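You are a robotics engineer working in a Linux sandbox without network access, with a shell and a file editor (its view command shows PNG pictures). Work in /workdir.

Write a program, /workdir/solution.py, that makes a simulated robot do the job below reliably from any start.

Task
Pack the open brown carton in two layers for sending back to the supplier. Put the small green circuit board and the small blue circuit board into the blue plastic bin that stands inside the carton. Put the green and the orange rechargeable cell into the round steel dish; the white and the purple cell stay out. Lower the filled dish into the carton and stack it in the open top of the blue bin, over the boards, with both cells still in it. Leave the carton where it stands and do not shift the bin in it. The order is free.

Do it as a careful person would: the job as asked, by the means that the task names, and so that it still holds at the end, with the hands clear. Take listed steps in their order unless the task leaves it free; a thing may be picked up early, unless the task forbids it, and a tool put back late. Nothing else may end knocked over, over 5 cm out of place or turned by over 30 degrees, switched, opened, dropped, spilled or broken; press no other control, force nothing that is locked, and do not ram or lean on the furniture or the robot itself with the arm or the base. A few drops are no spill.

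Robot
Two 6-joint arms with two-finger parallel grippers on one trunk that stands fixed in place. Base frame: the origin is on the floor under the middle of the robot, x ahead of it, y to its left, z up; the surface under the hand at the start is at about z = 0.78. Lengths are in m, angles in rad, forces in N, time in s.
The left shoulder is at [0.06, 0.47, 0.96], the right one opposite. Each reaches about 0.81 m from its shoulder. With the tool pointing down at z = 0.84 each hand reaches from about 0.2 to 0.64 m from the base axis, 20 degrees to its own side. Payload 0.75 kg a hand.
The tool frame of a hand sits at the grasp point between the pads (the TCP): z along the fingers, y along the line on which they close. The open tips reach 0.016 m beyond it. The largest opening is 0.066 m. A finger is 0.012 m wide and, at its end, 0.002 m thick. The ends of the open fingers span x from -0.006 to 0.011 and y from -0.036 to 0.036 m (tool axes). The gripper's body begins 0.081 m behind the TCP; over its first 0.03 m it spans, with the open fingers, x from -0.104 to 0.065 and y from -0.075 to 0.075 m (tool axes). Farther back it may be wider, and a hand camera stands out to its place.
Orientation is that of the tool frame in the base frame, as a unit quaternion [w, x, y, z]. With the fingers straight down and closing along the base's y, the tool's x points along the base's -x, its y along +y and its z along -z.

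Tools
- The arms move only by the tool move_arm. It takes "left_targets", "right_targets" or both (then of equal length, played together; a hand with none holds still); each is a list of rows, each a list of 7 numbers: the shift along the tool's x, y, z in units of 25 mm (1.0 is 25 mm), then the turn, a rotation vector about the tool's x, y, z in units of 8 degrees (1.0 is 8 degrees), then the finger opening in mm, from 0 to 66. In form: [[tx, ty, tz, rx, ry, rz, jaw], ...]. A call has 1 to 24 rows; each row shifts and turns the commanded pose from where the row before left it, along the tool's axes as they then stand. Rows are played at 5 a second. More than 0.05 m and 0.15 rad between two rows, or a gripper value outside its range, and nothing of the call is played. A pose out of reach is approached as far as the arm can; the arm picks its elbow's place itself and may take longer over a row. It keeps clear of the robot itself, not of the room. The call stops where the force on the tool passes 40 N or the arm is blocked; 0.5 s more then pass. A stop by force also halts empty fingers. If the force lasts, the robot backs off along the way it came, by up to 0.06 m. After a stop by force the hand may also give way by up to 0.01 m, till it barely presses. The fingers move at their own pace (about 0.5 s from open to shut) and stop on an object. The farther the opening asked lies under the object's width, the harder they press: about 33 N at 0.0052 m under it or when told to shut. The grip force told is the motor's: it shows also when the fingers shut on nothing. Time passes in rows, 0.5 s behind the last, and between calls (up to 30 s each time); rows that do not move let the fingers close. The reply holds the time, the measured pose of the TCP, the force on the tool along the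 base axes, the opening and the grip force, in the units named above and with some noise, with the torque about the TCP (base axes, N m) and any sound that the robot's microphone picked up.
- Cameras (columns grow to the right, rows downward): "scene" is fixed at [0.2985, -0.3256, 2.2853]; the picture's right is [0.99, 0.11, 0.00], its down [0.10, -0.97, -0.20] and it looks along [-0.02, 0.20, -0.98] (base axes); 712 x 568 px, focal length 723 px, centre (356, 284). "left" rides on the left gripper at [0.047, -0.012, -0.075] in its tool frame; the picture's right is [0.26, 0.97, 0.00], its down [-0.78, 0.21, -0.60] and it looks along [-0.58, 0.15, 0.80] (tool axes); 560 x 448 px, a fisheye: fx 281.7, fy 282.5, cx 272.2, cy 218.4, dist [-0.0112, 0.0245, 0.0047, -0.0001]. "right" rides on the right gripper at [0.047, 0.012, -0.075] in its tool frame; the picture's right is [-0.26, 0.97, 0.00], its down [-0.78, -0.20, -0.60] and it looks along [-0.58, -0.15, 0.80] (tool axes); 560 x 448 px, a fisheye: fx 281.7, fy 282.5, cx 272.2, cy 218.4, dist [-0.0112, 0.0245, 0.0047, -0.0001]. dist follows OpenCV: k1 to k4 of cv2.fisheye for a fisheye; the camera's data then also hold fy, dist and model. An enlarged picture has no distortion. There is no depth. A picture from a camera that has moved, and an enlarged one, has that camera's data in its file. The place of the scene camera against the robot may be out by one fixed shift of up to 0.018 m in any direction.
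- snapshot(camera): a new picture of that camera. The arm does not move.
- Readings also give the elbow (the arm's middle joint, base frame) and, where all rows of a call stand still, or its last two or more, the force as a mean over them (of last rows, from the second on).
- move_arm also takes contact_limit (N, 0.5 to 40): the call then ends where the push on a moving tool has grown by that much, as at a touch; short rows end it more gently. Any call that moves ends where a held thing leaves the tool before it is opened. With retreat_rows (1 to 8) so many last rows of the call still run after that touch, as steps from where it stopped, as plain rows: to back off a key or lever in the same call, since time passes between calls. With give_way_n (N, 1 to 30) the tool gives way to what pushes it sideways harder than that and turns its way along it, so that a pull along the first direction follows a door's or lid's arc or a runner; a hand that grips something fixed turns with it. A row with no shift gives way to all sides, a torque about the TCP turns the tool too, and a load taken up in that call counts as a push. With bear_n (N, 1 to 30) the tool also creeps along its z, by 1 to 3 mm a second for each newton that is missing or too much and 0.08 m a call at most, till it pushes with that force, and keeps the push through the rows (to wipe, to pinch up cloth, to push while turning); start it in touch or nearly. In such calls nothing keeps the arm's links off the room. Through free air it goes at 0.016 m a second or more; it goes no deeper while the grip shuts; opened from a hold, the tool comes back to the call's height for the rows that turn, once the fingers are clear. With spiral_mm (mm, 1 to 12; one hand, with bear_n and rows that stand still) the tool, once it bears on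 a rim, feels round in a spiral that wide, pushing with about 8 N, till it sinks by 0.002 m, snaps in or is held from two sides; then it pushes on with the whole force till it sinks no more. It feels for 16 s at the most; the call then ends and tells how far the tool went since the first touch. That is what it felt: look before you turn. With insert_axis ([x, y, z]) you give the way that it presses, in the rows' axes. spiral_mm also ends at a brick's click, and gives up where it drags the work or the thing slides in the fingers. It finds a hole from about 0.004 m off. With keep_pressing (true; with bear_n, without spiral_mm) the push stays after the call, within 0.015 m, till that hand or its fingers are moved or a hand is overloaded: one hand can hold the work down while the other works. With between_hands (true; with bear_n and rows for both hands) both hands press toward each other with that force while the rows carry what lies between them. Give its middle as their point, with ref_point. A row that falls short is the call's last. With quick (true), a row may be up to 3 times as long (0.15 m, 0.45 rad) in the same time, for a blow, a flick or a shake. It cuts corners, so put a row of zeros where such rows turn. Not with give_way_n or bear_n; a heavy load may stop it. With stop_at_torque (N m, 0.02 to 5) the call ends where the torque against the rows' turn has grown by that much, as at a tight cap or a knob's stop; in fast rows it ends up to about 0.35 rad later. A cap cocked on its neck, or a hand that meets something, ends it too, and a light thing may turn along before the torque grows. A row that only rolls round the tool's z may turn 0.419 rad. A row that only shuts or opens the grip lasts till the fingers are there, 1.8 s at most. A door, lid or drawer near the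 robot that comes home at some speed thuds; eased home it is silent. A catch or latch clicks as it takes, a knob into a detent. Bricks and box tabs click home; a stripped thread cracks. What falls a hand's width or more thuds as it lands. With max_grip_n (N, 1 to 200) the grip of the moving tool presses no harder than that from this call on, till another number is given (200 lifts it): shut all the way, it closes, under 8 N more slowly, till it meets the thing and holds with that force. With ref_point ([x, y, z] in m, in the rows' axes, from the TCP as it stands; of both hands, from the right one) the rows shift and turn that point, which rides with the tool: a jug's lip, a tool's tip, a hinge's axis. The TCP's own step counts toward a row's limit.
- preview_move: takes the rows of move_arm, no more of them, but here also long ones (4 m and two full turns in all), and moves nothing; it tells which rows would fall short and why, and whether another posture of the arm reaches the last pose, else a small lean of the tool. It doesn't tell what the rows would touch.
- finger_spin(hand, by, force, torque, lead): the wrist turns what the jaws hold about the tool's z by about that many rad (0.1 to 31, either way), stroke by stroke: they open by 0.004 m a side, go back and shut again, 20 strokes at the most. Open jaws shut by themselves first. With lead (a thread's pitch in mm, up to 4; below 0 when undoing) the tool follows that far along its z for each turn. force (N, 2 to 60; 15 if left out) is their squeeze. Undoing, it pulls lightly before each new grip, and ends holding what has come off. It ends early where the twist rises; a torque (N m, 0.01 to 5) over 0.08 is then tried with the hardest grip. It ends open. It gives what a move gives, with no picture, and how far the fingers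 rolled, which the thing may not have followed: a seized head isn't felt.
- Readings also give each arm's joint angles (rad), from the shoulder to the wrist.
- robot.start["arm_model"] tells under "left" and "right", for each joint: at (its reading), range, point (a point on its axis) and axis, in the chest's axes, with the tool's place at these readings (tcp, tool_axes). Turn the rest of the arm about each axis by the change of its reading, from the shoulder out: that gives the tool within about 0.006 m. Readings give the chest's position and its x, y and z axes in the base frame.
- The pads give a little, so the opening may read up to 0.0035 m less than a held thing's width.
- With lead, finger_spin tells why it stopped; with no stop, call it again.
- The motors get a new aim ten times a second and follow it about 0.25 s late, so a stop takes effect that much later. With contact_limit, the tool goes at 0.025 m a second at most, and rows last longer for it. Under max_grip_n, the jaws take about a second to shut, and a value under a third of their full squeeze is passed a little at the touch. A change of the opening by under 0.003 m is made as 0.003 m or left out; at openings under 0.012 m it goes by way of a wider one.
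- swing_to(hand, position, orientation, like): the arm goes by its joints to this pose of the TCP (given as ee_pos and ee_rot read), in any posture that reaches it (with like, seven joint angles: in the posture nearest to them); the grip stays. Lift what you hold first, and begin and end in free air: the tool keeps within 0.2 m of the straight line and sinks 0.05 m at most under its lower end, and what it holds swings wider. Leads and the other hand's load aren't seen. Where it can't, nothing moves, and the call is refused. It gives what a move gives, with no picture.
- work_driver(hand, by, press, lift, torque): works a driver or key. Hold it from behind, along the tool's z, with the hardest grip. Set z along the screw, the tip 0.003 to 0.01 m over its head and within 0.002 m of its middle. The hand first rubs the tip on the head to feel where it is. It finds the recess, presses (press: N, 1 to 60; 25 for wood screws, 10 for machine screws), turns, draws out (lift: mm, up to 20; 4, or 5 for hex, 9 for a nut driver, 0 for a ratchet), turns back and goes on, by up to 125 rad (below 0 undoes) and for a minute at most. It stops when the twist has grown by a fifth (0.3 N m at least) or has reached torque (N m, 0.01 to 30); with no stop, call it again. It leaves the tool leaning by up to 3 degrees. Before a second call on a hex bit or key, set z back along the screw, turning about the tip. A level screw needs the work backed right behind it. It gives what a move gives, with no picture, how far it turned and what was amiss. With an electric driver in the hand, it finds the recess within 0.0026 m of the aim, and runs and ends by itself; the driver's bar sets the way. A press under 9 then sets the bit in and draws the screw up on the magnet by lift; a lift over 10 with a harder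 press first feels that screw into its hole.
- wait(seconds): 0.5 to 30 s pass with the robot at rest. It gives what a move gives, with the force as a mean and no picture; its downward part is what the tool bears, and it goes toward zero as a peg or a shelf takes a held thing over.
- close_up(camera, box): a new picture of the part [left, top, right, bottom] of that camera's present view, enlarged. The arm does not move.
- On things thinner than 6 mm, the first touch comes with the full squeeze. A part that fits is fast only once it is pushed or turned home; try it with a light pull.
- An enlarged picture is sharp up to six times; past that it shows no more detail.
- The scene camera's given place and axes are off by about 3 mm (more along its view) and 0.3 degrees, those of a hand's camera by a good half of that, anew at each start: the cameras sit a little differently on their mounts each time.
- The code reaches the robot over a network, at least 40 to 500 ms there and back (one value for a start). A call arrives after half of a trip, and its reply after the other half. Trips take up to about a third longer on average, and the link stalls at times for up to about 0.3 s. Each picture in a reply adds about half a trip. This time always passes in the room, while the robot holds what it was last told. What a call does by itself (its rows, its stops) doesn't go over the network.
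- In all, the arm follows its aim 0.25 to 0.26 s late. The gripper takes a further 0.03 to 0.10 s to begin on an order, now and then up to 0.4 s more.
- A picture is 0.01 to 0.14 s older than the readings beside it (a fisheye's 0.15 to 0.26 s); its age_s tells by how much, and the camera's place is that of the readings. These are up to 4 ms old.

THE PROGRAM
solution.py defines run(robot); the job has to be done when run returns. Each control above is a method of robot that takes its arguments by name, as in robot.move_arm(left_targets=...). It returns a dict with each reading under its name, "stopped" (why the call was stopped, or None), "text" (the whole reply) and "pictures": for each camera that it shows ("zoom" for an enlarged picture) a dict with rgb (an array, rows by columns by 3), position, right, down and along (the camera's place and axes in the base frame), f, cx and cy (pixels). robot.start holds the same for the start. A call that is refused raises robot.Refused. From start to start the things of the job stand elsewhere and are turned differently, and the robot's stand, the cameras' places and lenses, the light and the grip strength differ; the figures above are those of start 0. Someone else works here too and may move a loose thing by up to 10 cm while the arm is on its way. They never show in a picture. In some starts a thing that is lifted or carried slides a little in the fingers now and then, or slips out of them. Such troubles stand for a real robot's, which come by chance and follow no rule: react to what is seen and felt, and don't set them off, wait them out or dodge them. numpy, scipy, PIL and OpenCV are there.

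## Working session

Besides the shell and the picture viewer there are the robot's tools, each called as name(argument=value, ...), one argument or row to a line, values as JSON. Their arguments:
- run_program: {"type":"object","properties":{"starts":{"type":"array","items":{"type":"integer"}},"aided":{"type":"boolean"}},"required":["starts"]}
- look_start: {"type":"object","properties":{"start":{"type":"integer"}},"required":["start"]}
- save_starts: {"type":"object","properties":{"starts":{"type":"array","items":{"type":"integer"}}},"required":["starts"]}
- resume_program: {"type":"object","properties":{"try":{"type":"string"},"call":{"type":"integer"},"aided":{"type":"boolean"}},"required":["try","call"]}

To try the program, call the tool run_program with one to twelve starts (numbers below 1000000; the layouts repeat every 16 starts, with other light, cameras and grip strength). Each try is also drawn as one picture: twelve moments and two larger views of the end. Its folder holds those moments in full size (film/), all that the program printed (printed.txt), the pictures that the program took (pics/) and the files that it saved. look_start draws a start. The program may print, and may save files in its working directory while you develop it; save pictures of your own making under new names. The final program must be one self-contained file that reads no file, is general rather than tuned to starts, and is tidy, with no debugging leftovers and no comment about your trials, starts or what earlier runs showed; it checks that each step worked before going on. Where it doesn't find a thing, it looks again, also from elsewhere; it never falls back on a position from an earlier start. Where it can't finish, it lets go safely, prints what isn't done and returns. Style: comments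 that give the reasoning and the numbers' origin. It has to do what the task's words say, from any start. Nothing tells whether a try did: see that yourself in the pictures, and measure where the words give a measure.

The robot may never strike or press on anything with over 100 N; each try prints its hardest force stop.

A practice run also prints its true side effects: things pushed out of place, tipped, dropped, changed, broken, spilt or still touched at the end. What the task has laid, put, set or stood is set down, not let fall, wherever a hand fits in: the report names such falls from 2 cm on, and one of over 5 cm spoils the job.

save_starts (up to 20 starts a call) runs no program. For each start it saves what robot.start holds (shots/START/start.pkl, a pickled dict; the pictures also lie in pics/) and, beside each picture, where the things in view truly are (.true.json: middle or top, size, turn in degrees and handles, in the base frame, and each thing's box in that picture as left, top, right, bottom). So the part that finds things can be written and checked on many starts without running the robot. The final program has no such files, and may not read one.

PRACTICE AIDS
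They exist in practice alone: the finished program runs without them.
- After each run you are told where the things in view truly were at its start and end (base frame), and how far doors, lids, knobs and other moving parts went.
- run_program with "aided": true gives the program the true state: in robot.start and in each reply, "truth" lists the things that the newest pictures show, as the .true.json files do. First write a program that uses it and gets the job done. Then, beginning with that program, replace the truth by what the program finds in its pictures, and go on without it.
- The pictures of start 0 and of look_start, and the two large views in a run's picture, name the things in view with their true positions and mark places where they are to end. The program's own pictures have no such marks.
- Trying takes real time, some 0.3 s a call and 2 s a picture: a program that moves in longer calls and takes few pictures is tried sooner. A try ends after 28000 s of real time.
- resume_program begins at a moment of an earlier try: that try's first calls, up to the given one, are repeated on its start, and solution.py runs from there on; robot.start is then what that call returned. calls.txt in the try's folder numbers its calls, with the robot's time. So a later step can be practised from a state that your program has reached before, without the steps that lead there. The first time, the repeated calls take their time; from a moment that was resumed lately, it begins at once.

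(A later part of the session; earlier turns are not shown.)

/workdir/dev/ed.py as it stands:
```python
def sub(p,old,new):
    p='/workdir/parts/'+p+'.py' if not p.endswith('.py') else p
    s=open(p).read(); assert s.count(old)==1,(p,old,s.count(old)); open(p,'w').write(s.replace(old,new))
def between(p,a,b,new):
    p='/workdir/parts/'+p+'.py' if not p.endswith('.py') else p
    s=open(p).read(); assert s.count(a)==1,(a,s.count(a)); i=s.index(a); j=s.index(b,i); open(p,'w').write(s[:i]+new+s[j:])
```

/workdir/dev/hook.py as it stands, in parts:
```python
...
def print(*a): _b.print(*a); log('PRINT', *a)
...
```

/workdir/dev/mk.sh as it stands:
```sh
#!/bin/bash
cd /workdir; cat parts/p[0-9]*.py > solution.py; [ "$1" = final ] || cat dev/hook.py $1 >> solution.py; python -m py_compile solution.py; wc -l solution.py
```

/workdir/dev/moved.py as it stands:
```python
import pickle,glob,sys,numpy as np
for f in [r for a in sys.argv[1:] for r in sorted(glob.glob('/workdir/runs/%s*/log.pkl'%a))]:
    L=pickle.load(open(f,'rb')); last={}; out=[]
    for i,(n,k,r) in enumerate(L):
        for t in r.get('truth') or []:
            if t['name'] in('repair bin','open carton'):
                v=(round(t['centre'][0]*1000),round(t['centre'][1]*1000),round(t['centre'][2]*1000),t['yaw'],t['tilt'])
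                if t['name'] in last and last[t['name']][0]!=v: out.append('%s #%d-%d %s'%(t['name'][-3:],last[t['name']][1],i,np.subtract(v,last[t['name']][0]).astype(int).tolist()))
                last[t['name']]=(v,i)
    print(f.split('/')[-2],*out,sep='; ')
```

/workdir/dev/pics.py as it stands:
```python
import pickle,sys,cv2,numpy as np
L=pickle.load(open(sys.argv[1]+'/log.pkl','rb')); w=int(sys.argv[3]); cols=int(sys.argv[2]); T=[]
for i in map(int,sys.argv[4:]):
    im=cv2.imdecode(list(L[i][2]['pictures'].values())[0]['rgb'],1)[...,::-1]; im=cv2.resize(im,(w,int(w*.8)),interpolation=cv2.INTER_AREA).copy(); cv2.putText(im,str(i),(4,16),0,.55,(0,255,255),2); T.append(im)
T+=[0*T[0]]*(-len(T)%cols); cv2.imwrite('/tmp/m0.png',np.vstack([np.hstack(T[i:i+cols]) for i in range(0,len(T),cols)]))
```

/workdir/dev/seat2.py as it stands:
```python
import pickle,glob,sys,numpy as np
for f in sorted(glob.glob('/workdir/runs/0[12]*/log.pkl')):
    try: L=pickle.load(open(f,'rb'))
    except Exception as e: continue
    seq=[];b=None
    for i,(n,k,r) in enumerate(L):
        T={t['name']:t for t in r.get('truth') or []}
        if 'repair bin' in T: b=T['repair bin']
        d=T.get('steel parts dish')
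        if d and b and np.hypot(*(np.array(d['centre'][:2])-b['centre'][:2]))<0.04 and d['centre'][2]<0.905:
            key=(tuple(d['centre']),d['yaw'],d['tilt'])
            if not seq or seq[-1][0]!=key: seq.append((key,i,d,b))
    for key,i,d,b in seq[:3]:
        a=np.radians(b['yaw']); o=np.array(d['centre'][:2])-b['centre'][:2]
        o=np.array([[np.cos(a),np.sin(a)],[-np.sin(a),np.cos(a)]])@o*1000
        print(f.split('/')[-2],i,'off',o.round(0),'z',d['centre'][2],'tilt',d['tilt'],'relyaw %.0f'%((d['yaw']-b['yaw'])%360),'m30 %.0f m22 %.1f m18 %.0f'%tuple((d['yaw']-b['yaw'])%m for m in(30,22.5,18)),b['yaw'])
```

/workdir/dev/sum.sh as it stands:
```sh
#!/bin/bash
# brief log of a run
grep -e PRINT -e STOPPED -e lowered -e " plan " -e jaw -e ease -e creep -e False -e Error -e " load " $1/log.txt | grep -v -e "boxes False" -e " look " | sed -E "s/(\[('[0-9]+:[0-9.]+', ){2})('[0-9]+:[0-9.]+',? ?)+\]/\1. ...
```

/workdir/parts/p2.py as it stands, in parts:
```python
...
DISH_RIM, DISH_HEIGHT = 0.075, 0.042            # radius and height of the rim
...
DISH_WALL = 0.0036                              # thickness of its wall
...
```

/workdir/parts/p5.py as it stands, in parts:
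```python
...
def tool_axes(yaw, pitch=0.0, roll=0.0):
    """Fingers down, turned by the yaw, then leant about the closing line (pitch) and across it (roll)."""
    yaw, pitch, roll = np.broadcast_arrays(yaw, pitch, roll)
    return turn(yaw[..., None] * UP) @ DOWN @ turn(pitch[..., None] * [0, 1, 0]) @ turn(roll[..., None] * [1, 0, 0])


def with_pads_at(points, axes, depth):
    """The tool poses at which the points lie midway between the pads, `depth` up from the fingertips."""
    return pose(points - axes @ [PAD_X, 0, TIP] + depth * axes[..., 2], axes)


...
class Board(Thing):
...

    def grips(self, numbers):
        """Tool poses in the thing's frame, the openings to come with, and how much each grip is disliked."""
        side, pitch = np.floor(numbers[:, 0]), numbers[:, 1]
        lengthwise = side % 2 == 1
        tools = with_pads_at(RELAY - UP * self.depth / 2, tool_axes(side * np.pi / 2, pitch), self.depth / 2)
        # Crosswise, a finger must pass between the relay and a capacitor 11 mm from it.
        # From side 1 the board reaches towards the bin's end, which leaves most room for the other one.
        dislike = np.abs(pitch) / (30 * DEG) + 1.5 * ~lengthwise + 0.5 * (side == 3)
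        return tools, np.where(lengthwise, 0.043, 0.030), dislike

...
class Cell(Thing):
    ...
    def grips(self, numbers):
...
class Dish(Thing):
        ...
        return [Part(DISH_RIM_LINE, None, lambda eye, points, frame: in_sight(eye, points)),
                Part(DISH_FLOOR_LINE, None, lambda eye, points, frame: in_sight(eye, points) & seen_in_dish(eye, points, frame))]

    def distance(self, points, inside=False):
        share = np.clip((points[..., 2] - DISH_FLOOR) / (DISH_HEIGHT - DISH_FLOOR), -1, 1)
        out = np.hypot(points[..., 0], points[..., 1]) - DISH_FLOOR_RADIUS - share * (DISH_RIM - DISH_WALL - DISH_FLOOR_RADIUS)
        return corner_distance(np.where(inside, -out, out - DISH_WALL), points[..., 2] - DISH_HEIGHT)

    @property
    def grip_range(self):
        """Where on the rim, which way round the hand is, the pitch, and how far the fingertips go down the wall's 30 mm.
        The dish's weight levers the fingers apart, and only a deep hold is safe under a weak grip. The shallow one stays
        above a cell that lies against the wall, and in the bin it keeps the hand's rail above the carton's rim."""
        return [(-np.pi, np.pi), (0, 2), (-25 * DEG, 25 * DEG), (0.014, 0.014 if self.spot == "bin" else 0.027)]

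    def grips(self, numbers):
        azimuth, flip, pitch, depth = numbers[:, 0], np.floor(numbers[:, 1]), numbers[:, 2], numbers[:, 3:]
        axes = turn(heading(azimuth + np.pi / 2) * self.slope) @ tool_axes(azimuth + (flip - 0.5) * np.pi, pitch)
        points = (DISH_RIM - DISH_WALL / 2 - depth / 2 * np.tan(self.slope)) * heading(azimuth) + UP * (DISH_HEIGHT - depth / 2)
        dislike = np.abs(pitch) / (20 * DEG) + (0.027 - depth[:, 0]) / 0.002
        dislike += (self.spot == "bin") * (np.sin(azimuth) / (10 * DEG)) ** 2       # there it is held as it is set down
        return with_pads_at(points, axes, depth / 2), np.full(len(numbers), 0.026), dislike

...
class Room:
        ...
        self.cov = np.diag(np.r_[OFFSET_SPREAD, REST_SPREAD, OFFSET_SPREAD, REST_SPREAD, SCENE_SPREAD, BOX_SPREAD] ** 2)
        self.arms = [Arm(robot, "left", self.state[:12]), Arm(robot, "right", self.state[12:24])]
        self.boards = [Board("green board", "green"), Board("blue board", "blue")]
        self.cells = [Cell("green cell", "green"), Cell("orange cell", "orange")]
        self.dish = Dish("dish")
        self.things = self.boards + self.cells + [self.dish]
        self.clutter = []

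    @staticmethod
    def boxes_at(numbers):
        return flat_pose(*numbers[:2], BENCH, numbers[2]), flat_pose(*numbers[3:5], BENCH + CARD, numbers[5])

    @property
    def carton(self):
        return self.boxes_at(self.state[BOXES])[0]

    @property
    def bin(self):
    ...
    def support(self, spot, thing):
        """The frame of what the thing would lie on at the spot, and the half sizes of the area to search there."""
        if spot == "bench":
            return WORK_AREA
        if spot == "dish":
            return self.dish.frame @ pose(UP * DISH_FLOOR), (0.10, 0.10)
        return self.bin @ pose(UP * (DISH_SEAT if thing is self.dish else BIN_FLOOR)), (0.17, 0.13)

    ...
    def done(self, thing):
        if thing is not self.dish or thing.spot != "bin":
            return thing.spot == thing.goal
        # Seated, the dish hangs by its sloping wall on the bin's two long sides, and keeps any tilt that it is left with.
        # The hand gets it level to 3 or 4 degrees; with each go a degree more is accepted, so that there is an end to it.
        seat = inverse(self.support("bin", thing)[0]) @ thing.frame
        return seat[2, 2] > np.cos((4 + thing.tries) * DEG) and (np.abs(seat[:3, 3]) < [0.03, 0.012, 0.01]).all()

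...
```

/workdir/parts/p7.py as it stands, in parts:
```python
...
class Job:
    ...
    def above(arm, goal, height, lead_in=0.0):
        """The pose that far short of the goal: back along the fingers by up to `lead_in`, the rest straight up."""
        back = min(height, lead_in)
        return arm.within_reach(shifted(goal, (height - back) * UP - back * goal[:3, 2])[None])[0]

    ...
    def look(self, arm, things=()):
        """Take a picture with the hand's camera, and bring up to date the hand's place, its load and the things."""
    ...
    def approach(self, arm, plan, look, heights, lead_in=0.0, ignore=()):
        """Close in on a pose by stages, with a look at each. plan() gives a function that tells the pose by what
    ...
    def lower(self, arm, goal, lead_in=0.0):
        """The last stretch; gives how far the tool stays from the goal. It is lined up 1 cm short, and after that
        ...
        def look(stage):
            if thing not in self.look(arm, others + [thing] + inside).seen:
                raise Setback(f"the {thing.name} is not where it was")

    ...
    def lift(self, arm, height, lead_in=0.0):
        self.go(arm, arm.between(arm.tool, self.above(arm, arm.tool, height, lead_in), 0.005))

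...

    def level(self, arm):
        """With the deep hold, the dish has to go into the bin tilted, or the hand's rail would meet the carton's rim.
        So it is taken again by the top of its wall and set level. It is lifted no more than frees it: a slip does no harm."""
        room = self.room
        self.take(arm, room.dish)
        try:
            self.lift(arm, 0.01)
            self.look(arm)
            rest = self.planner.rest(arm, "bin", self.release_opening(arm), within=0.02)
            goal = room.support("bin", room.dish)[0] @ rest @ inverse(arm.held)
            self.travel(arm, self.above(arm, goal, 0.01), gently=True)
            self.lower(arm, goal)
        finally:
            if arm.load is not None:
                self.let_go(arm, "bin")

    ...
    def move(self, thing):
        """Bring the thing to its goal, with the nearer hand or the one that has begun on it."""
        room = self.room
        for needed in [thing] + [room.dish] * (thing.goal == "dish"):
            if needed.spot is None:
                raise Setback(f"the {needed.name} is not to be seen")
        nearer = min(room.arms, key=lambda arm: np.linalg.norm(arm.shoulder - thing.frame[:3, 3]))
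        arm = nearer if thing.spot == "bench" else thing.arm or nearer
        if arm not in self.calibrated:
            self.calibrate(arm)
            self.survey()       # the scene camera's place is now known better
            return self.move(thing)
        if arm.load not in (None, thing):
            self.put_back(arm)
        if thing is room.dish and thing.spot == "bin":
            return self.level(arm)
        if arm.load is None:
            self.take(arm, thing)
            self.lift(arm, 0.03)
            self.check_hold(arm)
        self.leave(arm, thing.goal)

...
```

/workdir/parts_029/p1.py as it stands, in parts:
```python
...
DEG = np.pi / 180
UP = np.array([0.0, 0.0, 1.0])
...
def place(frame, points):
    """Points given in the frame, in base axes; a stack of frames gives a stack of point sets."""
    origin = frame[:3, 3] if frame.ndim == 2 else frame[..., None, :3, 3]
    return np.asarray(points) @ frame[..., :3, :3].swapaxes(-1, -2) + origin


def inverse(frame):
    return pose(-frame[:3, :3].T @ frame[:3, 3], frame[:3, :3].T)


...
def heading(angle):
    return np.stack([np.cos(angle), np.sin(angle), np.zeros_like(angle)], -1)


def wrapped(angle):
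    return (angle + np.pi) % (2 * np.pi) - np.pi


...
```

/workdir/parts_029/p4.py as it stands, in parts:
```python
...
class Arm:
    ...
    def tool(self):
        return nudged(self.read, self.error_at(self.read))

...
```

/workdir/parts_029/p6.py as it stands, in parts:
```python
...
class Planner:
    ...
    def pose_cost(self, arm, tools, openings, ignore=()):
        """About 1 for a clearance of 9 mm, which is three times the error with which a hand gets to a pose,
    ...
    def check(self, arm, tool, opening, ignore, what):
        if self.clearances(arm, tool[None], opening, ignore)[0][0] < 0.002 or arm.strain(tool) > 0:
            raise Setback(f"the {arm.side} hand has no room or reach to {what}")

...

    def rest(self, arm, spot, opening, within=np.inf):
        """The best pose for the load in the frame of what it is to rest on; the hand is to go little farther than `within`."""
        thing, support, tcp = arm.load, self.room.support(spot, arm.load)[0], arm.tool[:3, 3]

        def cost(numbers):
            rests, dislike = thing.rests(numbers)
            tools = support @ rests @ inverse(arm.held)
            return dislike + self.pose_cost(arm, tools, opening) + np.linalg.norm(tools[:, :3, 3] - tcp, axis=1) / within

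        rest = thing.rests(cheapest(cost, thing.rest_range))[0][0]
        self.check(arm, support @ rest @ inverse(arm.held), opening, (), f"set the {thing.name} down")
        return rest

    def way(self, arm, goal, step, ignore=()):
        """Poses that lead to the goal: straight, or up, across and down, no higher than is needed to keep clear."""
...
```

```bash
cd /workdir && sed -i 's/| grep -v -e "boxes False" -e " look "/| grep -v -e "boxes False" -e " look " -e " locate "/' dev/sum.sh; grep -E "#(19[5-9]|20[0-9]|21[0-3]|22[5-9]|23[0-9]|24[0-9]|25[0-1]) " runs/030_start111/log.txt | grep -v -e board -e "cell" | sed -E "s/(\[('[0-9]+:[0-9.]+', ){2})('[0-9]+:[0-9.]+',? ?)+\]/\1..]/" | cut -c1-190; python dev/pics.py runs/030_start111 2 700 226 230 232 239
```

```text
309.2 #195 look right [ 275.    81.7 1025. ] yaw -81 tilt 22.0 open 3.3 off [-0.6  0.2 -0.6 -0.3  3.  -0.1] []
309.2 #195   load True ['112:0.68', '113:0.80', ..] held [ -2.4 -55.9  52.4] [342.9 100.8 995.1] yaw 137 tilt 10.3 true [ 344.  100. 1015.] yaw 151.0 tilt 10 z [0.976, 1.054]
309.2 #195   boxes True ['47:0.96'] [338.9 100.    0.7 338.9  98.6   3.7]
317.9 #200 creep [3.8 2.9 1.  1.9 0.6]
317.9 #201 look right [274.9  81.4 933.8] yaw -78 tilt 14.4 open 3.3 off [-0.6  0.1 -0.5 -0.3  2.8  0. ] []
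317.9 #201   load True ['115:0.90'] held [ -2.3 -55.8  52.6] [339.8  98.5 896.7] yaw 139 tilt 5.7 true [342. 101. 917.] yaw 153.0 tilt 7 z [0.885, 0.95]
317.9 #201   boxes True ['64:0.89'] [338.8  99.9   0.7 338.8  98.4   3.7]
319.7 #202 creep [3.6]
321.0 #203 creep [2.1]
321.0 #203 lowered [0.4 0.3 2. ] [10.6, 36.2, -1.0]
322.5 #204 jaw 0.0143 0.0144
326.1 #207 look right [267.5  77.1 999.8] yaw -78 tilt 17.6 open 14.4 off [-0.6  0.2 -0.5 -0.3  2.9 -0. ] []
326.1 #207   boxes True ['122:0.93'] [338.7  99.8   0.7 338.7  98.3   3.7]
326.1 #207   locate dish bin True ['117:0.91'] [339.8 100.5 873.7] yaw 4 tilt 5.9 true [343. 100. 895.] yaw 153.0 tilt 6 z [0.863, 0.927]
331.7 #210   locate dish bin True ['326:0.96'] [339.9  99.1 875.6] yaw 4 tilt 6.3 true [343. 100. 895.] yaw 153.0 tilt 6 z [0.863, 0.927]
346.8 #226 look right [264.   88.  998.6] yaw -84 tilt 18.5 open 25.5 off [-0.6  0.2 -0.6 -0.2  2.9 -0.1] []
346.8 #226   boxes True ['114:0.95'] [339.   99.9   0.7 338.9  98.4   3.7]
346.8 #226   locate dish bin True ['136:0.91'] [340.2 100.3 873.6] yaw 4 tilt 5.7 true [343. 100. 895.] yaw 153.0 tilt 6 z [0.863, 0.927]
351.7 #229 creep [1.7 2.5 2.1]
351.7 #230 look right [262.   89.2 953.9] yaw -84 tilt 19.1 open 25.5 off [-0.6  0.2 -0.6 -0.2  2.9 -0.1] []
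351.7 #230   boxes True ['112:0.98'] [339.5 100.    0.7 339.4  98.6   3.7]
351.7 #230   locate dish bin True ['142:0.35', '118:0.37', ..] [337.7  98.1 872.1] yaw 4 tilt 2.2 true [343. 100. 895.] yaw 153.0 tilt 6 z [0.863, 0.927]
353.8 #231 creep [0.5]
353.8 #232 look right [255.2  89.5 949.4] yaw -83 tilt 21.6 open 25.5 off [-0.6  0.2 -0.7 -0.2  2.9 -0.1] []
353.8 #232   boxes True ['114:0.99'] [339.6 100.    0.7 339.5  98.6   3.7]
353.8 #232   locate dish bin True ['130:0.35', '135:0.48', ..] [339.4  97.7 869.8] yaw 4 tilt 1.1 true [343. 100. 895.] yaw 153.0 tilt 6 z [0.863, 0.927]
357.3 #234 creep [4.9 6.4]
358.8 #235 creep [3.2]
359.8 #236 lowered [ 0.8  0.3 -1.5] [4.8, 0.6, 9.8]
361.5 #237 jaw 0 0.0033
362.9 #239 look right [256.5  96.2 913.2] yaw -82 tilt 21.6 open 3.3 off [-0.6  0.2 -0.7 -0.2  2.9 -0.1] []
362.9 #239   load True ['121:0.64', '125:0.91'] held [ 15.1 -53.6  52.9] [325.3  96.3 878.9] yaw 5 tilt 4.1 true [326.  97. 900.] yaw 148.0 tilt 5 z [0.873, 0.928]
362.9 #239   boxes True ['54:0.69'] [339.5  99.6   0.7 339.4  98.1   3.7]
362.9 #239 plan set the dish down [273.7  97.9 910.9] yaw -81 tilt 16.5 open 14 clear [ 7.  20.5] strain -0.16
365.3 #240 creep [3.3]
366.4 #241 creep [3.5]
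367.7 #242 creep [0.8]
367.7 #242 lowered [ 0.4 -0.2  0.6] [8.3, 31.5, 0.3]
369.4 #243 jaw 0.013999999999999999 0.0141
378.2 #249   locate dish bin True ['326:0.94'] [337.2  95.8 876. ] yaw 1 tilt 5.9 true [340.  97. 895.] yaw 149.0 tilt 6 z [0.864, 0.926]
```

View /tmp/m0.png

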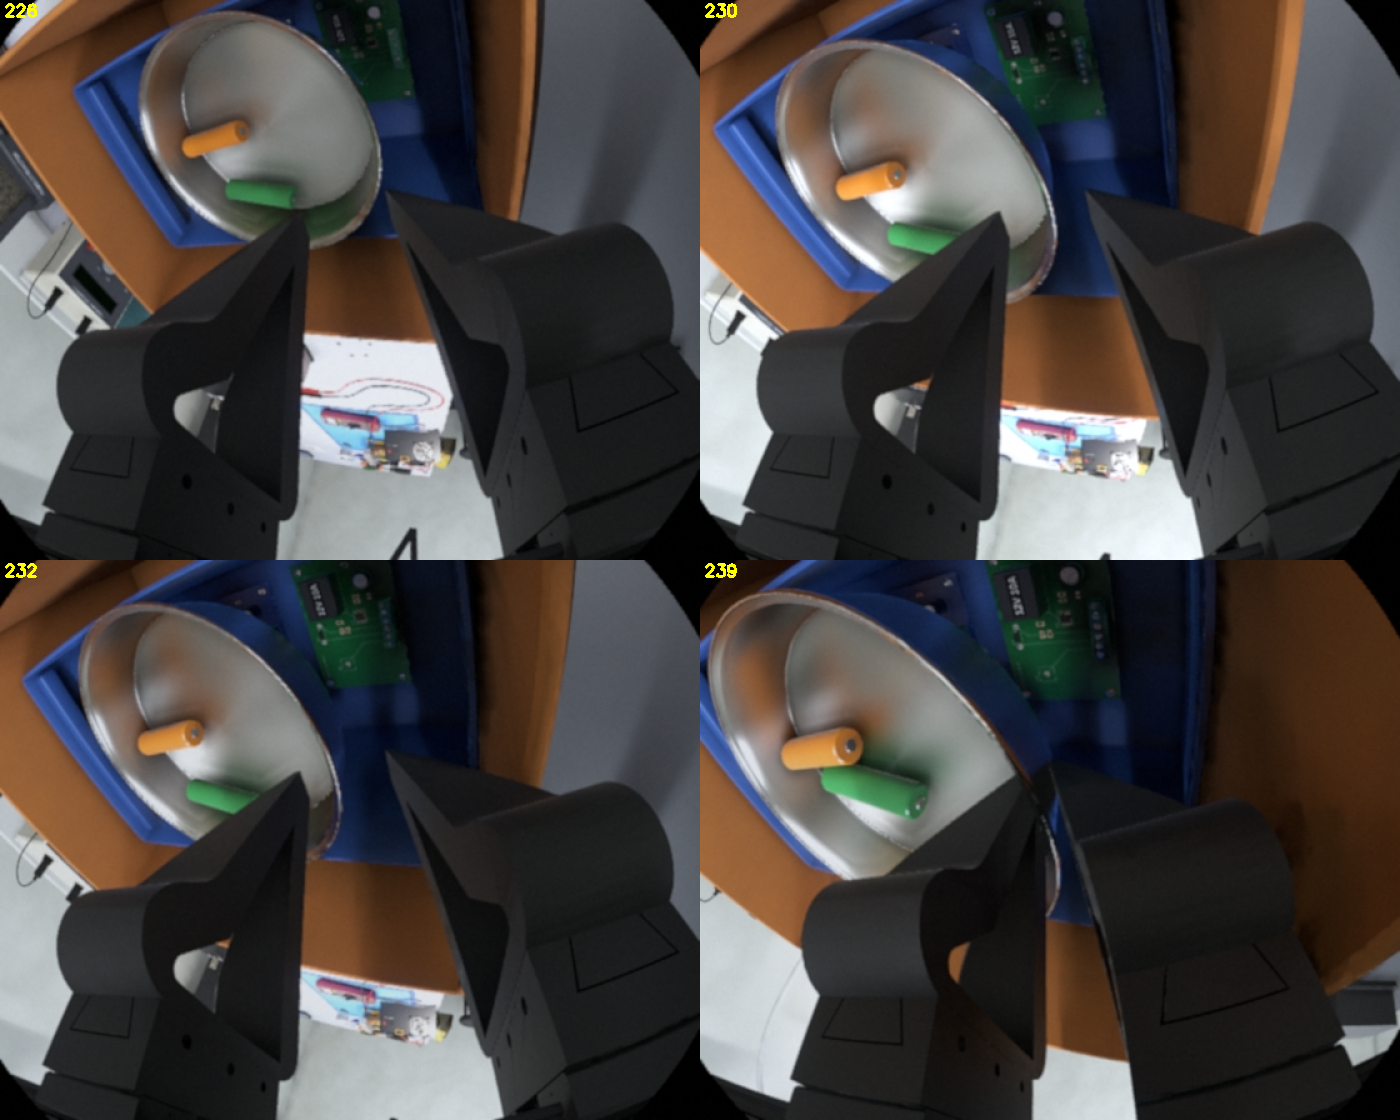

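```bash
cd /workdir && sed -i "s#glob.glob('/workdir/runs/0\[12\]\*/log.pkl')#sum([glob.glob('/workdir/runs/%s*/log.pkl'%a) for a in sys.argv[1:]],[])#; s/for key,i,d,b in seq\[:3\]:/print(f.split('\/')[-2],end=' ')\n    for key,i,d,b in seq:/" dev/seat2.py && python - <<'E'
s=open('/workdir/dev/seat2.py').read()
i=s.index("        print(f.split('/')[-2],i")
s=s[:i]+"        print('#%d %d,%d,%d t%d y%d |'%(i,-o[1],o[0],round(d['centre'][2]*1000),d['tilt'],(d['yaw']-b['yaw']-12.9+6)%25.714-6),end=' ')\n    print()\n"
open('/workdir/dev/seat2.py','w').write(s)
E
python dev/seat2.py 030; for r in runs/030*; do echo $r; grep -e "plan set the dish" -e "plan take the dish" -e STOPPED $r/log.txt | cut -c1-140; grep -e lowered $r/log.txt | tail -3 | tr '\n' ' '; echo; done
```

```text
030_start101 #206 -2,-1,902 t6 y11 | #207 -3,0,896 t4 y10 | #208 -4,0,896 t3 y10 | 
030_start106 #207 -3,0,900 t7 y11 | #208 -3,0,897 t6 y11 | #209 -5,0,897 t4 y11 | #210 -5,0,896 t3 y11 | 
030_start108 #206 -5,-1,902 t6 y10 | #207 -6,0,897 t4 y10 | #208 -6,0,897 t5 y10 | #209 -5,0,897 t5 y10 | #236 -5,0,897 t3 y12 | #237 -3,-2,904 t4 y13 | #239 -8,-1,901 t4 y10 | #240 -7,0,896 t4 y10 | #241 -9,0,896 t3 y10 | #242 -9,0,896 t2 y10 | 
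030_start109 #233 0,0,899 t7 y17 | #234 0,0,896 t6 y17 | #262 -2,0,896 t5 y17 | #263 0,1,897 t6 y18 | #264 0,1,897 t6 y17 | #266 -4,0,903 t6 y15 | #267 -4,0,896 t5 y15 | 
030_start110 #210 -4,0,901 t6 y14 | #211 -4,0,897 t6 y15 | #212 -5,0,897 t4 y15 | #213 -5,0,896 t4 y15 | 
030_start111 #202 0,1,899 t7 y-5 | #203 -3,0,895 t6 y-5 | #234 -3,0,895 t7 y-5 | #235 -3,0,895 t7 y-5 | #236 -3,0,895 t7 y-5 | #237 -1,0,895 t4 y-5 | #238 2,-1,900 t5 y18 | #240 -10,0,898 t9 y19 | #241 -9,0,898 t8 y19 | #242 -11,0,895 t6 y19 | 
runs/030_start101
292.5 #181 plan take the dish [ 248.1 -211.   810.8] yaw -167 tilt 21.0 open 26 clear [31.4 15.5] strain -0.69
319.8 #195 plan set the dish down [270.5  43.5 912. ] yaw -87 tilt 14.8 open 14 clear [10.4 24.3] strain -0.39
283.1 #170 lowered [-0.8  0.7  1.2] [3.8, 1.2, 7.1] 310.9 #190 lowered [-0.2  0.3 -0.4] [2.8, 4.7, 5.5] 343.3 #208 lowered [0.9 0.4 1.1] [1.6, 8.1, 8.3] 
runs/030_start106
256.6 #181 plan take the dish [ 388.7 -158.4  810.7] yaw 113 tilt 21.1 open 26 clear [21.9 70.4] strain -0.40
279.9 #195 plan set the dish down [327.4  43.2 910.4] yaw -89 tilt 14.0 open 14 clear [10.1 53. ] strain -0.14
247.7 #170 lowered [-1.4 -1.   1. ] [-9.3, -7.2, 7.7] 271.9 #190 lowered [-0.  -0.3  0.3] [14.4, 10.9, -4.7] 306.6 #210 lowered [0.7 0.8 0.4] [9.6, 25.8, 4.4] 
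runs/030_start108
296.4 #181 plan take the dish [ 257.3 -223.2  810.8] yaw -156 tilt 21.0 open 26 clear [37.8 10.5] strain -0.60
325.4 #195 plan set the dish down [278.1  48.3 911.8] yaw -88 tilt 14.3 open 14 clear [10.9 71. ] strain -0.27
359.5 #227 plan take the dish [275.   47.7 925.9] yaw -85 tilt 16.4 open 26 clear [  5.1 123.4] strain -0.29
390.2 #238 plan set the dish down [279.8  49.  917.6] yaw -89 tilt 16.5 open 14 clear [11.7 70.5] strain -0.22
348.0 #207 lowered [0.  0.6 1.4] [7.8, 28.7, -1.1] 386.8 #235 lowered [-1.1 -0.  -1.9] [1.4, 7.1, 6.3] 396.6 #242 lowered [-0.1 -0.1  1.5] [1.7, 8.6, -3.5] 
runs/030_start109
 55.5 #39 STOPPED stopped in row 2 (left hand): the force on the tool passed its limit at 40 N (the readings are from after the stop); the c
290.7 #209 plan take the dish [ 284.2 -179.9  810.8] yaw -136 tilt 21.0 open 26 clear [26.4 23.2] strain -0.63
314.0 #223 plan set the dish down [274.9  84.6 909.5] yaw -80 tilt 13.5 open 14 clear [ 7.8 22.3] strain -0.01
344.4 #253 plan take the dish [270.3  89.9 928.3] yaw -77 tilt 25.6 open 26 clear [ 4.4 31.1] strain -0.43
365.9 #264 plan set the dish down [273.7  96.  921.9] yaw -79 tilt 23.9 open 13 clear [10.7 26.4] strain -0.37
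333.9 #236 lowered [ 0.4 -0.2  3.8] [-6.8, -14.7, -7.3] 362.9 #261 lowered [ 0.6 -0.2  0.2] [-6.6, -15.2, 0.4] 370.1 #267 lowered [-0.3 -0.8  1.4] [1.4, 6.9, 5.4] 
runs/030_start110
275.9 #184 plan take the dish [ 346.7 -238.8  810.8] yaw 63 tilt 21.1 open 26 clear [ 24.3 103.5] strain -0.45
301.4 #198 plan set the dish down [281.9  -0.9 911.1] yaw -85 tilt 14.1 open 14 clear [10.  54.4] strain -0.55
265.5 #173 lowered [-0.5  0.3  0.9] [3.0, 1.9, 7.4] 292.9 #193 lowered [0.3 0.7 1.1] [4.4, 1.6, 7.3] 332.5 #212 lowered [-0.4  0.6  1.3] [1.1, 1.9, 7.1] 
runs/030_start111
271.8 #178 plan take the dish [ 305.3 -123.8  810.9] yaw 142 tilt 21.0 open 26 clear [24.2 63. ] strain -0.48
297.7 #192 plan set the dish down [275.6  83.7 909. ] yaw -81 tilt 13.8 open 14 clear [ 7.3 20.9] strain -0.00
331.7 #224 plan take the dish [271.3  96.3 927.4] yaw -84 tilt 18.7 open 26 clear [ 4.7 35.4] strain -0.17
362.9 #239 plan set the dish down [273.7  97.9 910.9] yaw -81 tilt 16.5 open 14 clear [ 7.  20.5] strain -0.16
321.0 #203 lowered [0.4 0.3 2. ] [10.6, 36.2, -1.0] 359.8 #236 lowered [ 0.8  0.3 -1.5] [4.8, 0.6, 9.8] 367.7 #242 lowered [ 0.4 -0.2  0.6] [8.3, 31.5, 0.3] 
```

```bash
cd /workdir && cat > /tmp/e.py <<'E'
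exec(open('dev/ed.py').read())
between('p7','    def level(self, arm):','    @staticmethod\n    def release_opening','''    def level(self, arm):
        """The dish went into the bin tilted, or the hand's rail would have met the carton's rim. It pivots on the bin's long
        sides, so the shut fingertips press its high side down. They lie across the rim, which allows them 7 mm either way."""
        dish, out = self.room.dish, self.room.dish.frame[:3, 3] - arm.shoulder
        high, bearing = np.arctan2(-dish.frame[1, 2], -dish.frame[0, 2]), np.arctan2(out[1], out[0])
        rim = place(dish.frame, UP * DISH_HEIGHT) + (DISH_RIM - DISH_WALL / 2) * heading(high)
        goal = self.above(arm, with_pads_at(rim, tool_axes(bearing + wrapped(2 * (high - bearing)) / 2), 0), 0)
        arm.jaw = 0
        self.planner.check(arm, goal, arm.jaw, [dish], "level the dish")
        self.approach(arm, lambda: lambda: goal, lambda stage: self.look(arm), (0.06, 0.025), ignore=[dish])
        self.lower(arm, goal)
        self.lift(arm, 0.035)

''')
sub('p7','''        arm = nearer if thing.spot == "bench" else thing.arm or nearer
''','''        arm = thing.arm if thing.spot == "hand" else nearer
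''')
sub('p7','with the nearer hand or the one that has begun on it','with the nearer hand or the one that holds it')
sub('p6','def rest(self, arm, spot, opening, within=np.inf):','def rest(self, arm, spot, opening):')
sub('p6','; the hand is to go little farther than `within`."""','."""')
sub('p6','thing, support, tcp = arm.load, self.room.support(spot, arm.load)[0], arm.tool[:3, 3]','thing, support = arm.load, self.room.support(spot, arm.load)[0]')
sub('p6','''            tools = support @ rests @ inverse(arm.held)
            return dislike + self.pose_cost(arm, tools, opening) + np.linalg.norm(tools[:, :3, 3] - tcp, axis=1) / within
''','''            return dislike + self.pose_cost(arm, support @ rests @ inverse(arm.held), opening)
''')
sub('p5','''        dislike += (self.spot == "bin") * (np.sin(azimuth) / (10 * DEG)) ** 2       # there it is held as it is set down
''','')
between('p5','    @property\n    def grip_range','    def grips(self, numbers):\n        azimuth','''    # Where on the rim, which way round the hand is, the pitch, and how far the fingertips go down the wall's 30 mm.
    # The dish's weight levers the fingers apart, and only a deep hold is safe under a weak grip. The shallow one
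    # stays above a cell that lies against the wall.
    grip_range = [(-np.pi, np.pi), (0, 2), (-25 * DEG, 25 * DEG), (0.014, 0.027)]

''')
sub('p5','''        # The hand gets it level to 3 or 4 degrees; with each go a degree more is accepted, so that there is an end to it.
''','''        # The hand gets it level to about 3 degrees; with each go a degree more is accepted, so that there is an end to it.
''')
sub('p5','np.cos((4 + thing.tries) * DEG)','np.cos((3 + thing.tries) * DEG)')
E
python /tmp/e.py; dev/mk.sh; cat dev/x_level.py; grep -n "\.arm\b" parts/*.py | cut -c1-150
```

```text
1675 solution.py
def _run(robot):
    job = Job(robot); room = job.room
    room.find_boxes(room.scene_view())
    for b in room.boards: b.spot, b.frame = 'bin', room.bin
    room.dish.tries = 1
    job.pack()
parts/p5.py:30:        self.spot = self.frame = self.arm = None
parts/p5.py:141:        fingers = self.arm.held[2, :3]      # it is round, so it may be rolled till the hand stands upright over it
parts/p5.py:188:        hold = np.arctan2(*inverse(self.arm.held)[[1, 0], 3])
parts/p7.py:196:        thing.spot, thing.arm = "hand", arm
parts/p7.py:277:        arm = thing.arm if thing.spot == "hand" else nearer
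```

```bash
cd /workdir && dev/mk.sh dev/x_level.py; for r in 030_start111 030_start108 030_start109 029_start111; do echo $r; grep -n "locate dish bin True" runs/$r/log.txt | head -1 | cut -c1-150; done
```

```text
1681 solution.py
030_start111
229:326.1 #207   locate dish bin True ['117:0.91'] [339.8 100.5 873.7] yaw 4 tilt 5.9 true [343. 100. 895.] yaw 153.0 tilt 6 z [0.863, 0.927]
030_start108
229:353.7 #211   locate dish bin True ['114:0.91'] [344.8  51.  875.7] yaw 4 tilt 4.9 true [345.  50. 897.] yaw -140.0 tilt 5 z [0.867, 0.926]
030_start109
256:338.9 #240   locate dish bin True ['125:0.94'] [338.4  98.5 874.9] yaw 4 tilt 6.0 true [341.  99. 896.] yaw 150.0 tilt 6 z [0.863, 0.928]
029_start111
229:333.0 #212   locate dish bin True ['122:0.42', '139:0.47', '132:0.76', '116:0.91'] [332.8  95.  874.6] yaw 3 tilt 9.6 true [337.  97. 895.] yaw 17
```

resume_program(
  try="030_start111",
  call=207,
  aided=true,
)

```text
start 111: the program ran to its end; ended at 402 s after 86 calls; force stops 0; side effects: none; picture: runs/031_start111/film.png
truly, at the start (base frame, m): green relay board middle [0.271, 0.331, 0.791], turned -5.0 degrees; repair bin middle [0.34, 0.099, 0.846], turned -86.0 degrees; burnt blue relay board middle [0.428, 0.42, 0.791], turned 86.0 degrees; green rechargeable cell middle [0.414, -0.052, 0.787], turned 161.0 degrees; screw dish top [0.261, -0.175, 0.794], turned 7.0 degrees; orange rechargeable cell middle [0.393, -0.178, 0.787], turned 37.0 degrees; steel parts dish middle [0.261, -0.175, 0.801], turned 7.0 degrees; open carton middle [0.34, 0.1, 0.87], turned -3.0 degrees; large blue capacitor middle [0.53, 0.27, 0.822], turned -90.0 degrees; yellow capacitor discharger middle [0.541, 0.185, 0.788], turned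 -90.0 degrees; power transistor middle [0.506, 0.12, 0.782], turned -90.0 degrees; fresh carbon filter cassette middle [0.55, 0.03, 0.787], turned -90.0 degrees; power transistor middle [0.536, 0.12, 0.782], turned -90.0 degrees; power transistor middle [0.566, 0.12, 0.782], turned -90.0 degrees; test fan rotor middle [0.65, 0.205, 0.793], turned to 0.0 degrees (shut 0.0, open 360.0); spare cooling fan middle [0.65, 0.205, 0.792], turned -90.0 degrees
truly, at the end (base frame, m): green relay board middle [0.295, 0.083, 0.799], turned -87.0 degrees; repair bin middle [0.34, 0.099, 0.846], turned -86.0 degrees; burnt blue relay board middle [0.372, 0.094, 0.799], turned -86.0 degrees; green rechargeable cell middle [0.361, 0.145, 0.896], turned 82.0 degrees; screw dish top [0.345, 0.101, 0.888], turned 153.0 degrees; orange rechargeable cell middle [0.381, 0.102, 0.895], turned 107.0 degrees; steel parts dish middle [0.345, 0.1, 0.895], turned 153.0 degrees; red probe lead middle [0.337, 0.784, 0.787]; black probe lead middle [0.36, 0.811, 0.79]; flux brush middle [0.495, -0.353, 0.784], turned -90.0 degrees; soldering iron stand middle [0.575, 0.59, 0.808], turned -90.0 degrees; soldering iron middle [0.586, 0.59, 0.823], turned -90.0 degrees
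truly, parts that move: test fan rotor turns from 0 (shut) to 360 (open) degrees: 0 at the start, 0 to 0 on the way, 0 at the end; power supply switch slides from 0 (shut) to 12 (open) mm: -0 at the start, -0 to -0 on the way, -0 at the end; soldering temperature dial turns from 0 (shut) to 180 (open) degrees: 0 at the start, 0 to 0 on the way, 0 at the end; preheater dial turns from 0 (shut) to 140 (open) degrees: 0 at the start, 0 to 0 on the way, 0 at the end
```

resume_program(
  try="029_start111",
  call=213,
  aided=true,
)

```text
start 111: the program ran to its end; ended at 411 s after 88 calls; force stops 0; side effects: none; picture: runs/032_start111/film.png
truly, at the start (base frame, m): green relay board middle [0.271, 0.331, 0.791], turned -5.0 degrees; repair bin middle [0.34, 0.099, 0.846], turned -86.0 degrees; burnt blue relay board middle [0.428, 0.42, 0.791], turned 86.0 degrees; green rechargeable cell middle [0.414, -0.052, 0.787], turned 161.0 degrees; screw dish top [0.261, -0.175, 0.794], turned 7.0 degrees; orange rechargeable cell middle [0.393, -0.178, 0.787], turned 37.0 degrees; steel parts dish middle [0.261, -0.175, 0.801], turned 7.0 degrees; open carton middle [0.34, 0.1, 0.87], turned -3.0 degrees; large blue capacitor middle [0.53, 0.27, 0.822], turned -90.0 degrees; yellow capacitor discharger middle [0.541, 0.185, 0.788], turned -90.0 degrees; power transistor middle [0.506, 0.12, 0.782], turned -90.0 degrees; fresh carbon filter cassette middle [0.55, 0.03, 0.787], turned -90.0 degrees; power transistor middle [0.536, 0.12, 0.782], turned -90.0 degrees; power transistor middle [0.566, 0.12, 0.782], turned -90.0 degrees; test fan rotor middle [0.65, 0.205, 0.793], turned to 0.0 degrees (shut 0.0, open 360.0); spare cooling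 fan middle [0.65, 0.205, 0.792], turned -90.0 degrees
truly, at the end (base frame, m): green relay board middle [0.299, 0.084, 0.799], turned -85.0 degrees; repair bin middle [0.34, 0.099, 0.846], turned -86.0 degrees; burnt blue relay board middle [0.371, 0.094, 0.799], turned -86.0 degrees; green rechargeable cell middle [0.311, 0.14, 0.892], turned 121.0 degrees; screw dish top [0.341, 0.097, 0.888], turned 179.0 degrees; orange rechargeable cell middle [0.338, 0.14, 0.893], turned -59.0 degrees; steel parts dish middle [0.34, 0.098, 0.895], turned 179.0 degrees; red probe lead middle [0.337, 0.784, 0.787]; black probe lead middle [0.36, 0.811, 0.79]; soldering iron stand middle [0.575, 0.59, 0.808], turned -90.0 degrees; flux brush middle [0.495, -0.353, 0.784], turned -90.0 degrees; soldering iron middle [0.586, 0.59, 0.823], turned -90.0 degrees
truly, parts that move: test fan rotor turns from 0 (shut) to 360 (open) degrees: 0 at the start, 0 to 0 on the way, 0 at the end; power supply switch slides from 0 (shut) to 12 (open) mm: -0 at the start, -0 to -0 on the way, -0 at the end; soldering temperature dial turns from 0 (shut) to 180 (open) degrees: 0 at the start, 0 to 0 on the way, 0 at the end; preheater dial turns from 0 (shut) to 140 (open) degrees: 0 at the start, 0 to 0 on the way, 0 at the end
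```

```bash
cd /workdir && python dev/seat2.py 031 032; python dev/moved.py 031 032; for r in 031 032; do grep -e plan -e lowered -e creep -e PRINT -e "locate dish bin True" runs/${r}_start111/log.txt | sed -E "s/(\[('[0-9]+:[0-9.]+', ){2})('[0-9]+:[0-9.]+',? ?)+\]/\1..]/" | cut -c1-160; done; n=$(grep "look left" runs/032_start111/log.txt | tail -1 | sed -E 's/.*#([0-9]+) .*/\1/'); python dev/pics.py runs/032_start111 2 600 $n 72
```

```text
031_start111 #0 -3,0,895 t6 y-5 | #65 -5,0,895 t1 y-5 | #66 -5,0,895 t2 y-5 | 
032_start111 #0 3,1,895 t10 y-5 | #65 2,1,895 t6 y-5 | #66 0,0,895 t3 y-5 | 
031_start111
032_start111
334.1 #9   locate dish bin True ['326:0.96'] [336.6  97.8 875.8] yaw 4 tilt 6.2 true [343. 100. 895.] yaw 153.0 tilt 6 z [0.863, 0.927]
365.6 #44   locate dish bin True ['326:0.97'] [342.8 102.7 875.6] yaw 4 tilt 6.2 true [343. 100. 895.] yaw 153.0 tilt 6 z [0.863, 0.927]
365.6 #58 plan level the dish [278.3 105.8 933.3] yaw 177 tilt 0.0 open 0 clear [31.2 60. ] strain -0.86
381.6 #62 creep [3.8 1.6]
383.6 #64 creep [1.]
385.0 #65 creep [0.5]
385.0 #65 lowered [-0.2 -0.3 -0.3] [0.6, -1.9, 6.2]
391.7 #69   locate dish bin True ['327:0.98'] [347.7 102.7 876.3] yaw 4 tilt 1.6 true [345. 100. 895.] yaw 153.0 tilt 2 z [0.871, 0.918]
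343.3 #10   locate dish bin True ['326:0.86'] [328.6  92.6 875.5] yaw 4 tilt 10.4 true [337.  97. 895.] yaw 179.0 tilt 10 z [0.857, 0.934]
374.3 #45   locate dish bin True ['326:0.87'] [334.4  98.2 875.4] yaw 4 tilt 10.3 true [337.  97. 895.] yaw 179.0 tilt 10 z [0.857, 0.934]
374.3 #59 plan level the dish [278.9  71.4 932.7] yaw -154 tilt 0.0 open 0 clear [26.7 60. ] strain -0.73
390.3 #63 creep [2.5 1.9]
392.2 #65 creep [1.5]
393.5 #66 creep [0.7]
393.5 #66 lowered [-0.6  0.2 -0. ] [1.8, -2.1, 6.0]
400.3 #70   locate dish bin True ['326:0.94'] [343.2  98.4 876.6] yaw 4 tilt 3.2 true [340.  98. 895.] yaw 179.0 tilt 3 z [0.868, 0.921]
```

```bash
cd /workdir && dev/mk.sh; grep -E "#(3[0-9]|4[0-9]) " runs/030_start109/log.txt | sed -E "s/(\[('[0-9]+:[0-9.]+', ){2})('[0-9]+:[0-9.]+',? ?)+\]/\1..]/" | grep -v boxes | cut -c1-200
```

```text
1675 solution.py
 43.0 #30 creep [0.4 0.6]
 44.4 #31 creep [0.2]
 44.4 #31 lowered [ 0.1 -0.   0.2] [0.4, -2.6, 8.3]
 46.0 #32 jaw 0 0.0248
 48.2 #34 look left [273.9 380.2 835.2] yaw 175 tilt 0.2 open 24.8 off [ 0.4 -0.3 -0.  -1.7  1.2  0.2] []
 48.2 #34   load True ['61:0.49', '69:0.99'] held [11.3 22.2 36.2] [264.5 403.3 799.1] yaw -95 tilt 11.6 true [266. 405. 809.] yaw -95.0 tilt 12 z [0.792, 0.827]
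 52.7 #37 creep [1.3 1.6]
 54.1 #38 creep [5.8]
 55.5 #39 STOPPED stopped in row 2 (left hand): the force on the tool passed its limit at 40 N (the readings are from after the stop); the commanded pose is now the mea
 55.5 #39 lowered [ 2.6 -1.2  2. ] [-0.6, -0.5, 2.6]
 57.1 #40 jaw 0.0358 0.0358
 59.5 #41 PRINT Setback: the green board does not hang in the hand as it should
 62.3 #44   locate dish bench True ['328:0.21', '329:0.23', ..] [ 323.5 -233.4  780. ] yaw 0 tilt 0.0 true [ 328. -231.  801.] yaw 89.0 tilt 0 z [0.78, 0.822]
 62.3 #45   locate green cell bench True ['51:1.00'] [422.3 -41.5 787. ] yaw -5 tilt 0.0 true [428. -39. 787.] yaw -95.0 tilt 0 z [0.78, 0.794]
 62.3 #46   locate orange cell bench True ['51:1.00'] [ 449.6 -255.8  787. ] yaw -20 tilt 0.0 true [ 455. -253.  787.] yaw -110.0 tilt 0 z [0.78, 0.794]
 62.3 #47   locate green board bench True ['112:1.00'] [260.3 402.  779.9] yaw -95 tilt 0.2 true [265. 405. 791.] yaw -95.0 tilt 0 z [0.78, 0.802]
 62.3 #48   locate blue board bench True ['99:0.93'] [403. 399. 780.] yaw -112 tilt 0.2 true [408. 402. 791.] yaw -112.0 tilt 0 z [0.78, 0.802]
 62.3 #48 plan take the green board [273.9 378.6 806. ] yaw 175 tilt 0.2 open 43 clear [78.5 47.9] strain -0.16
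```

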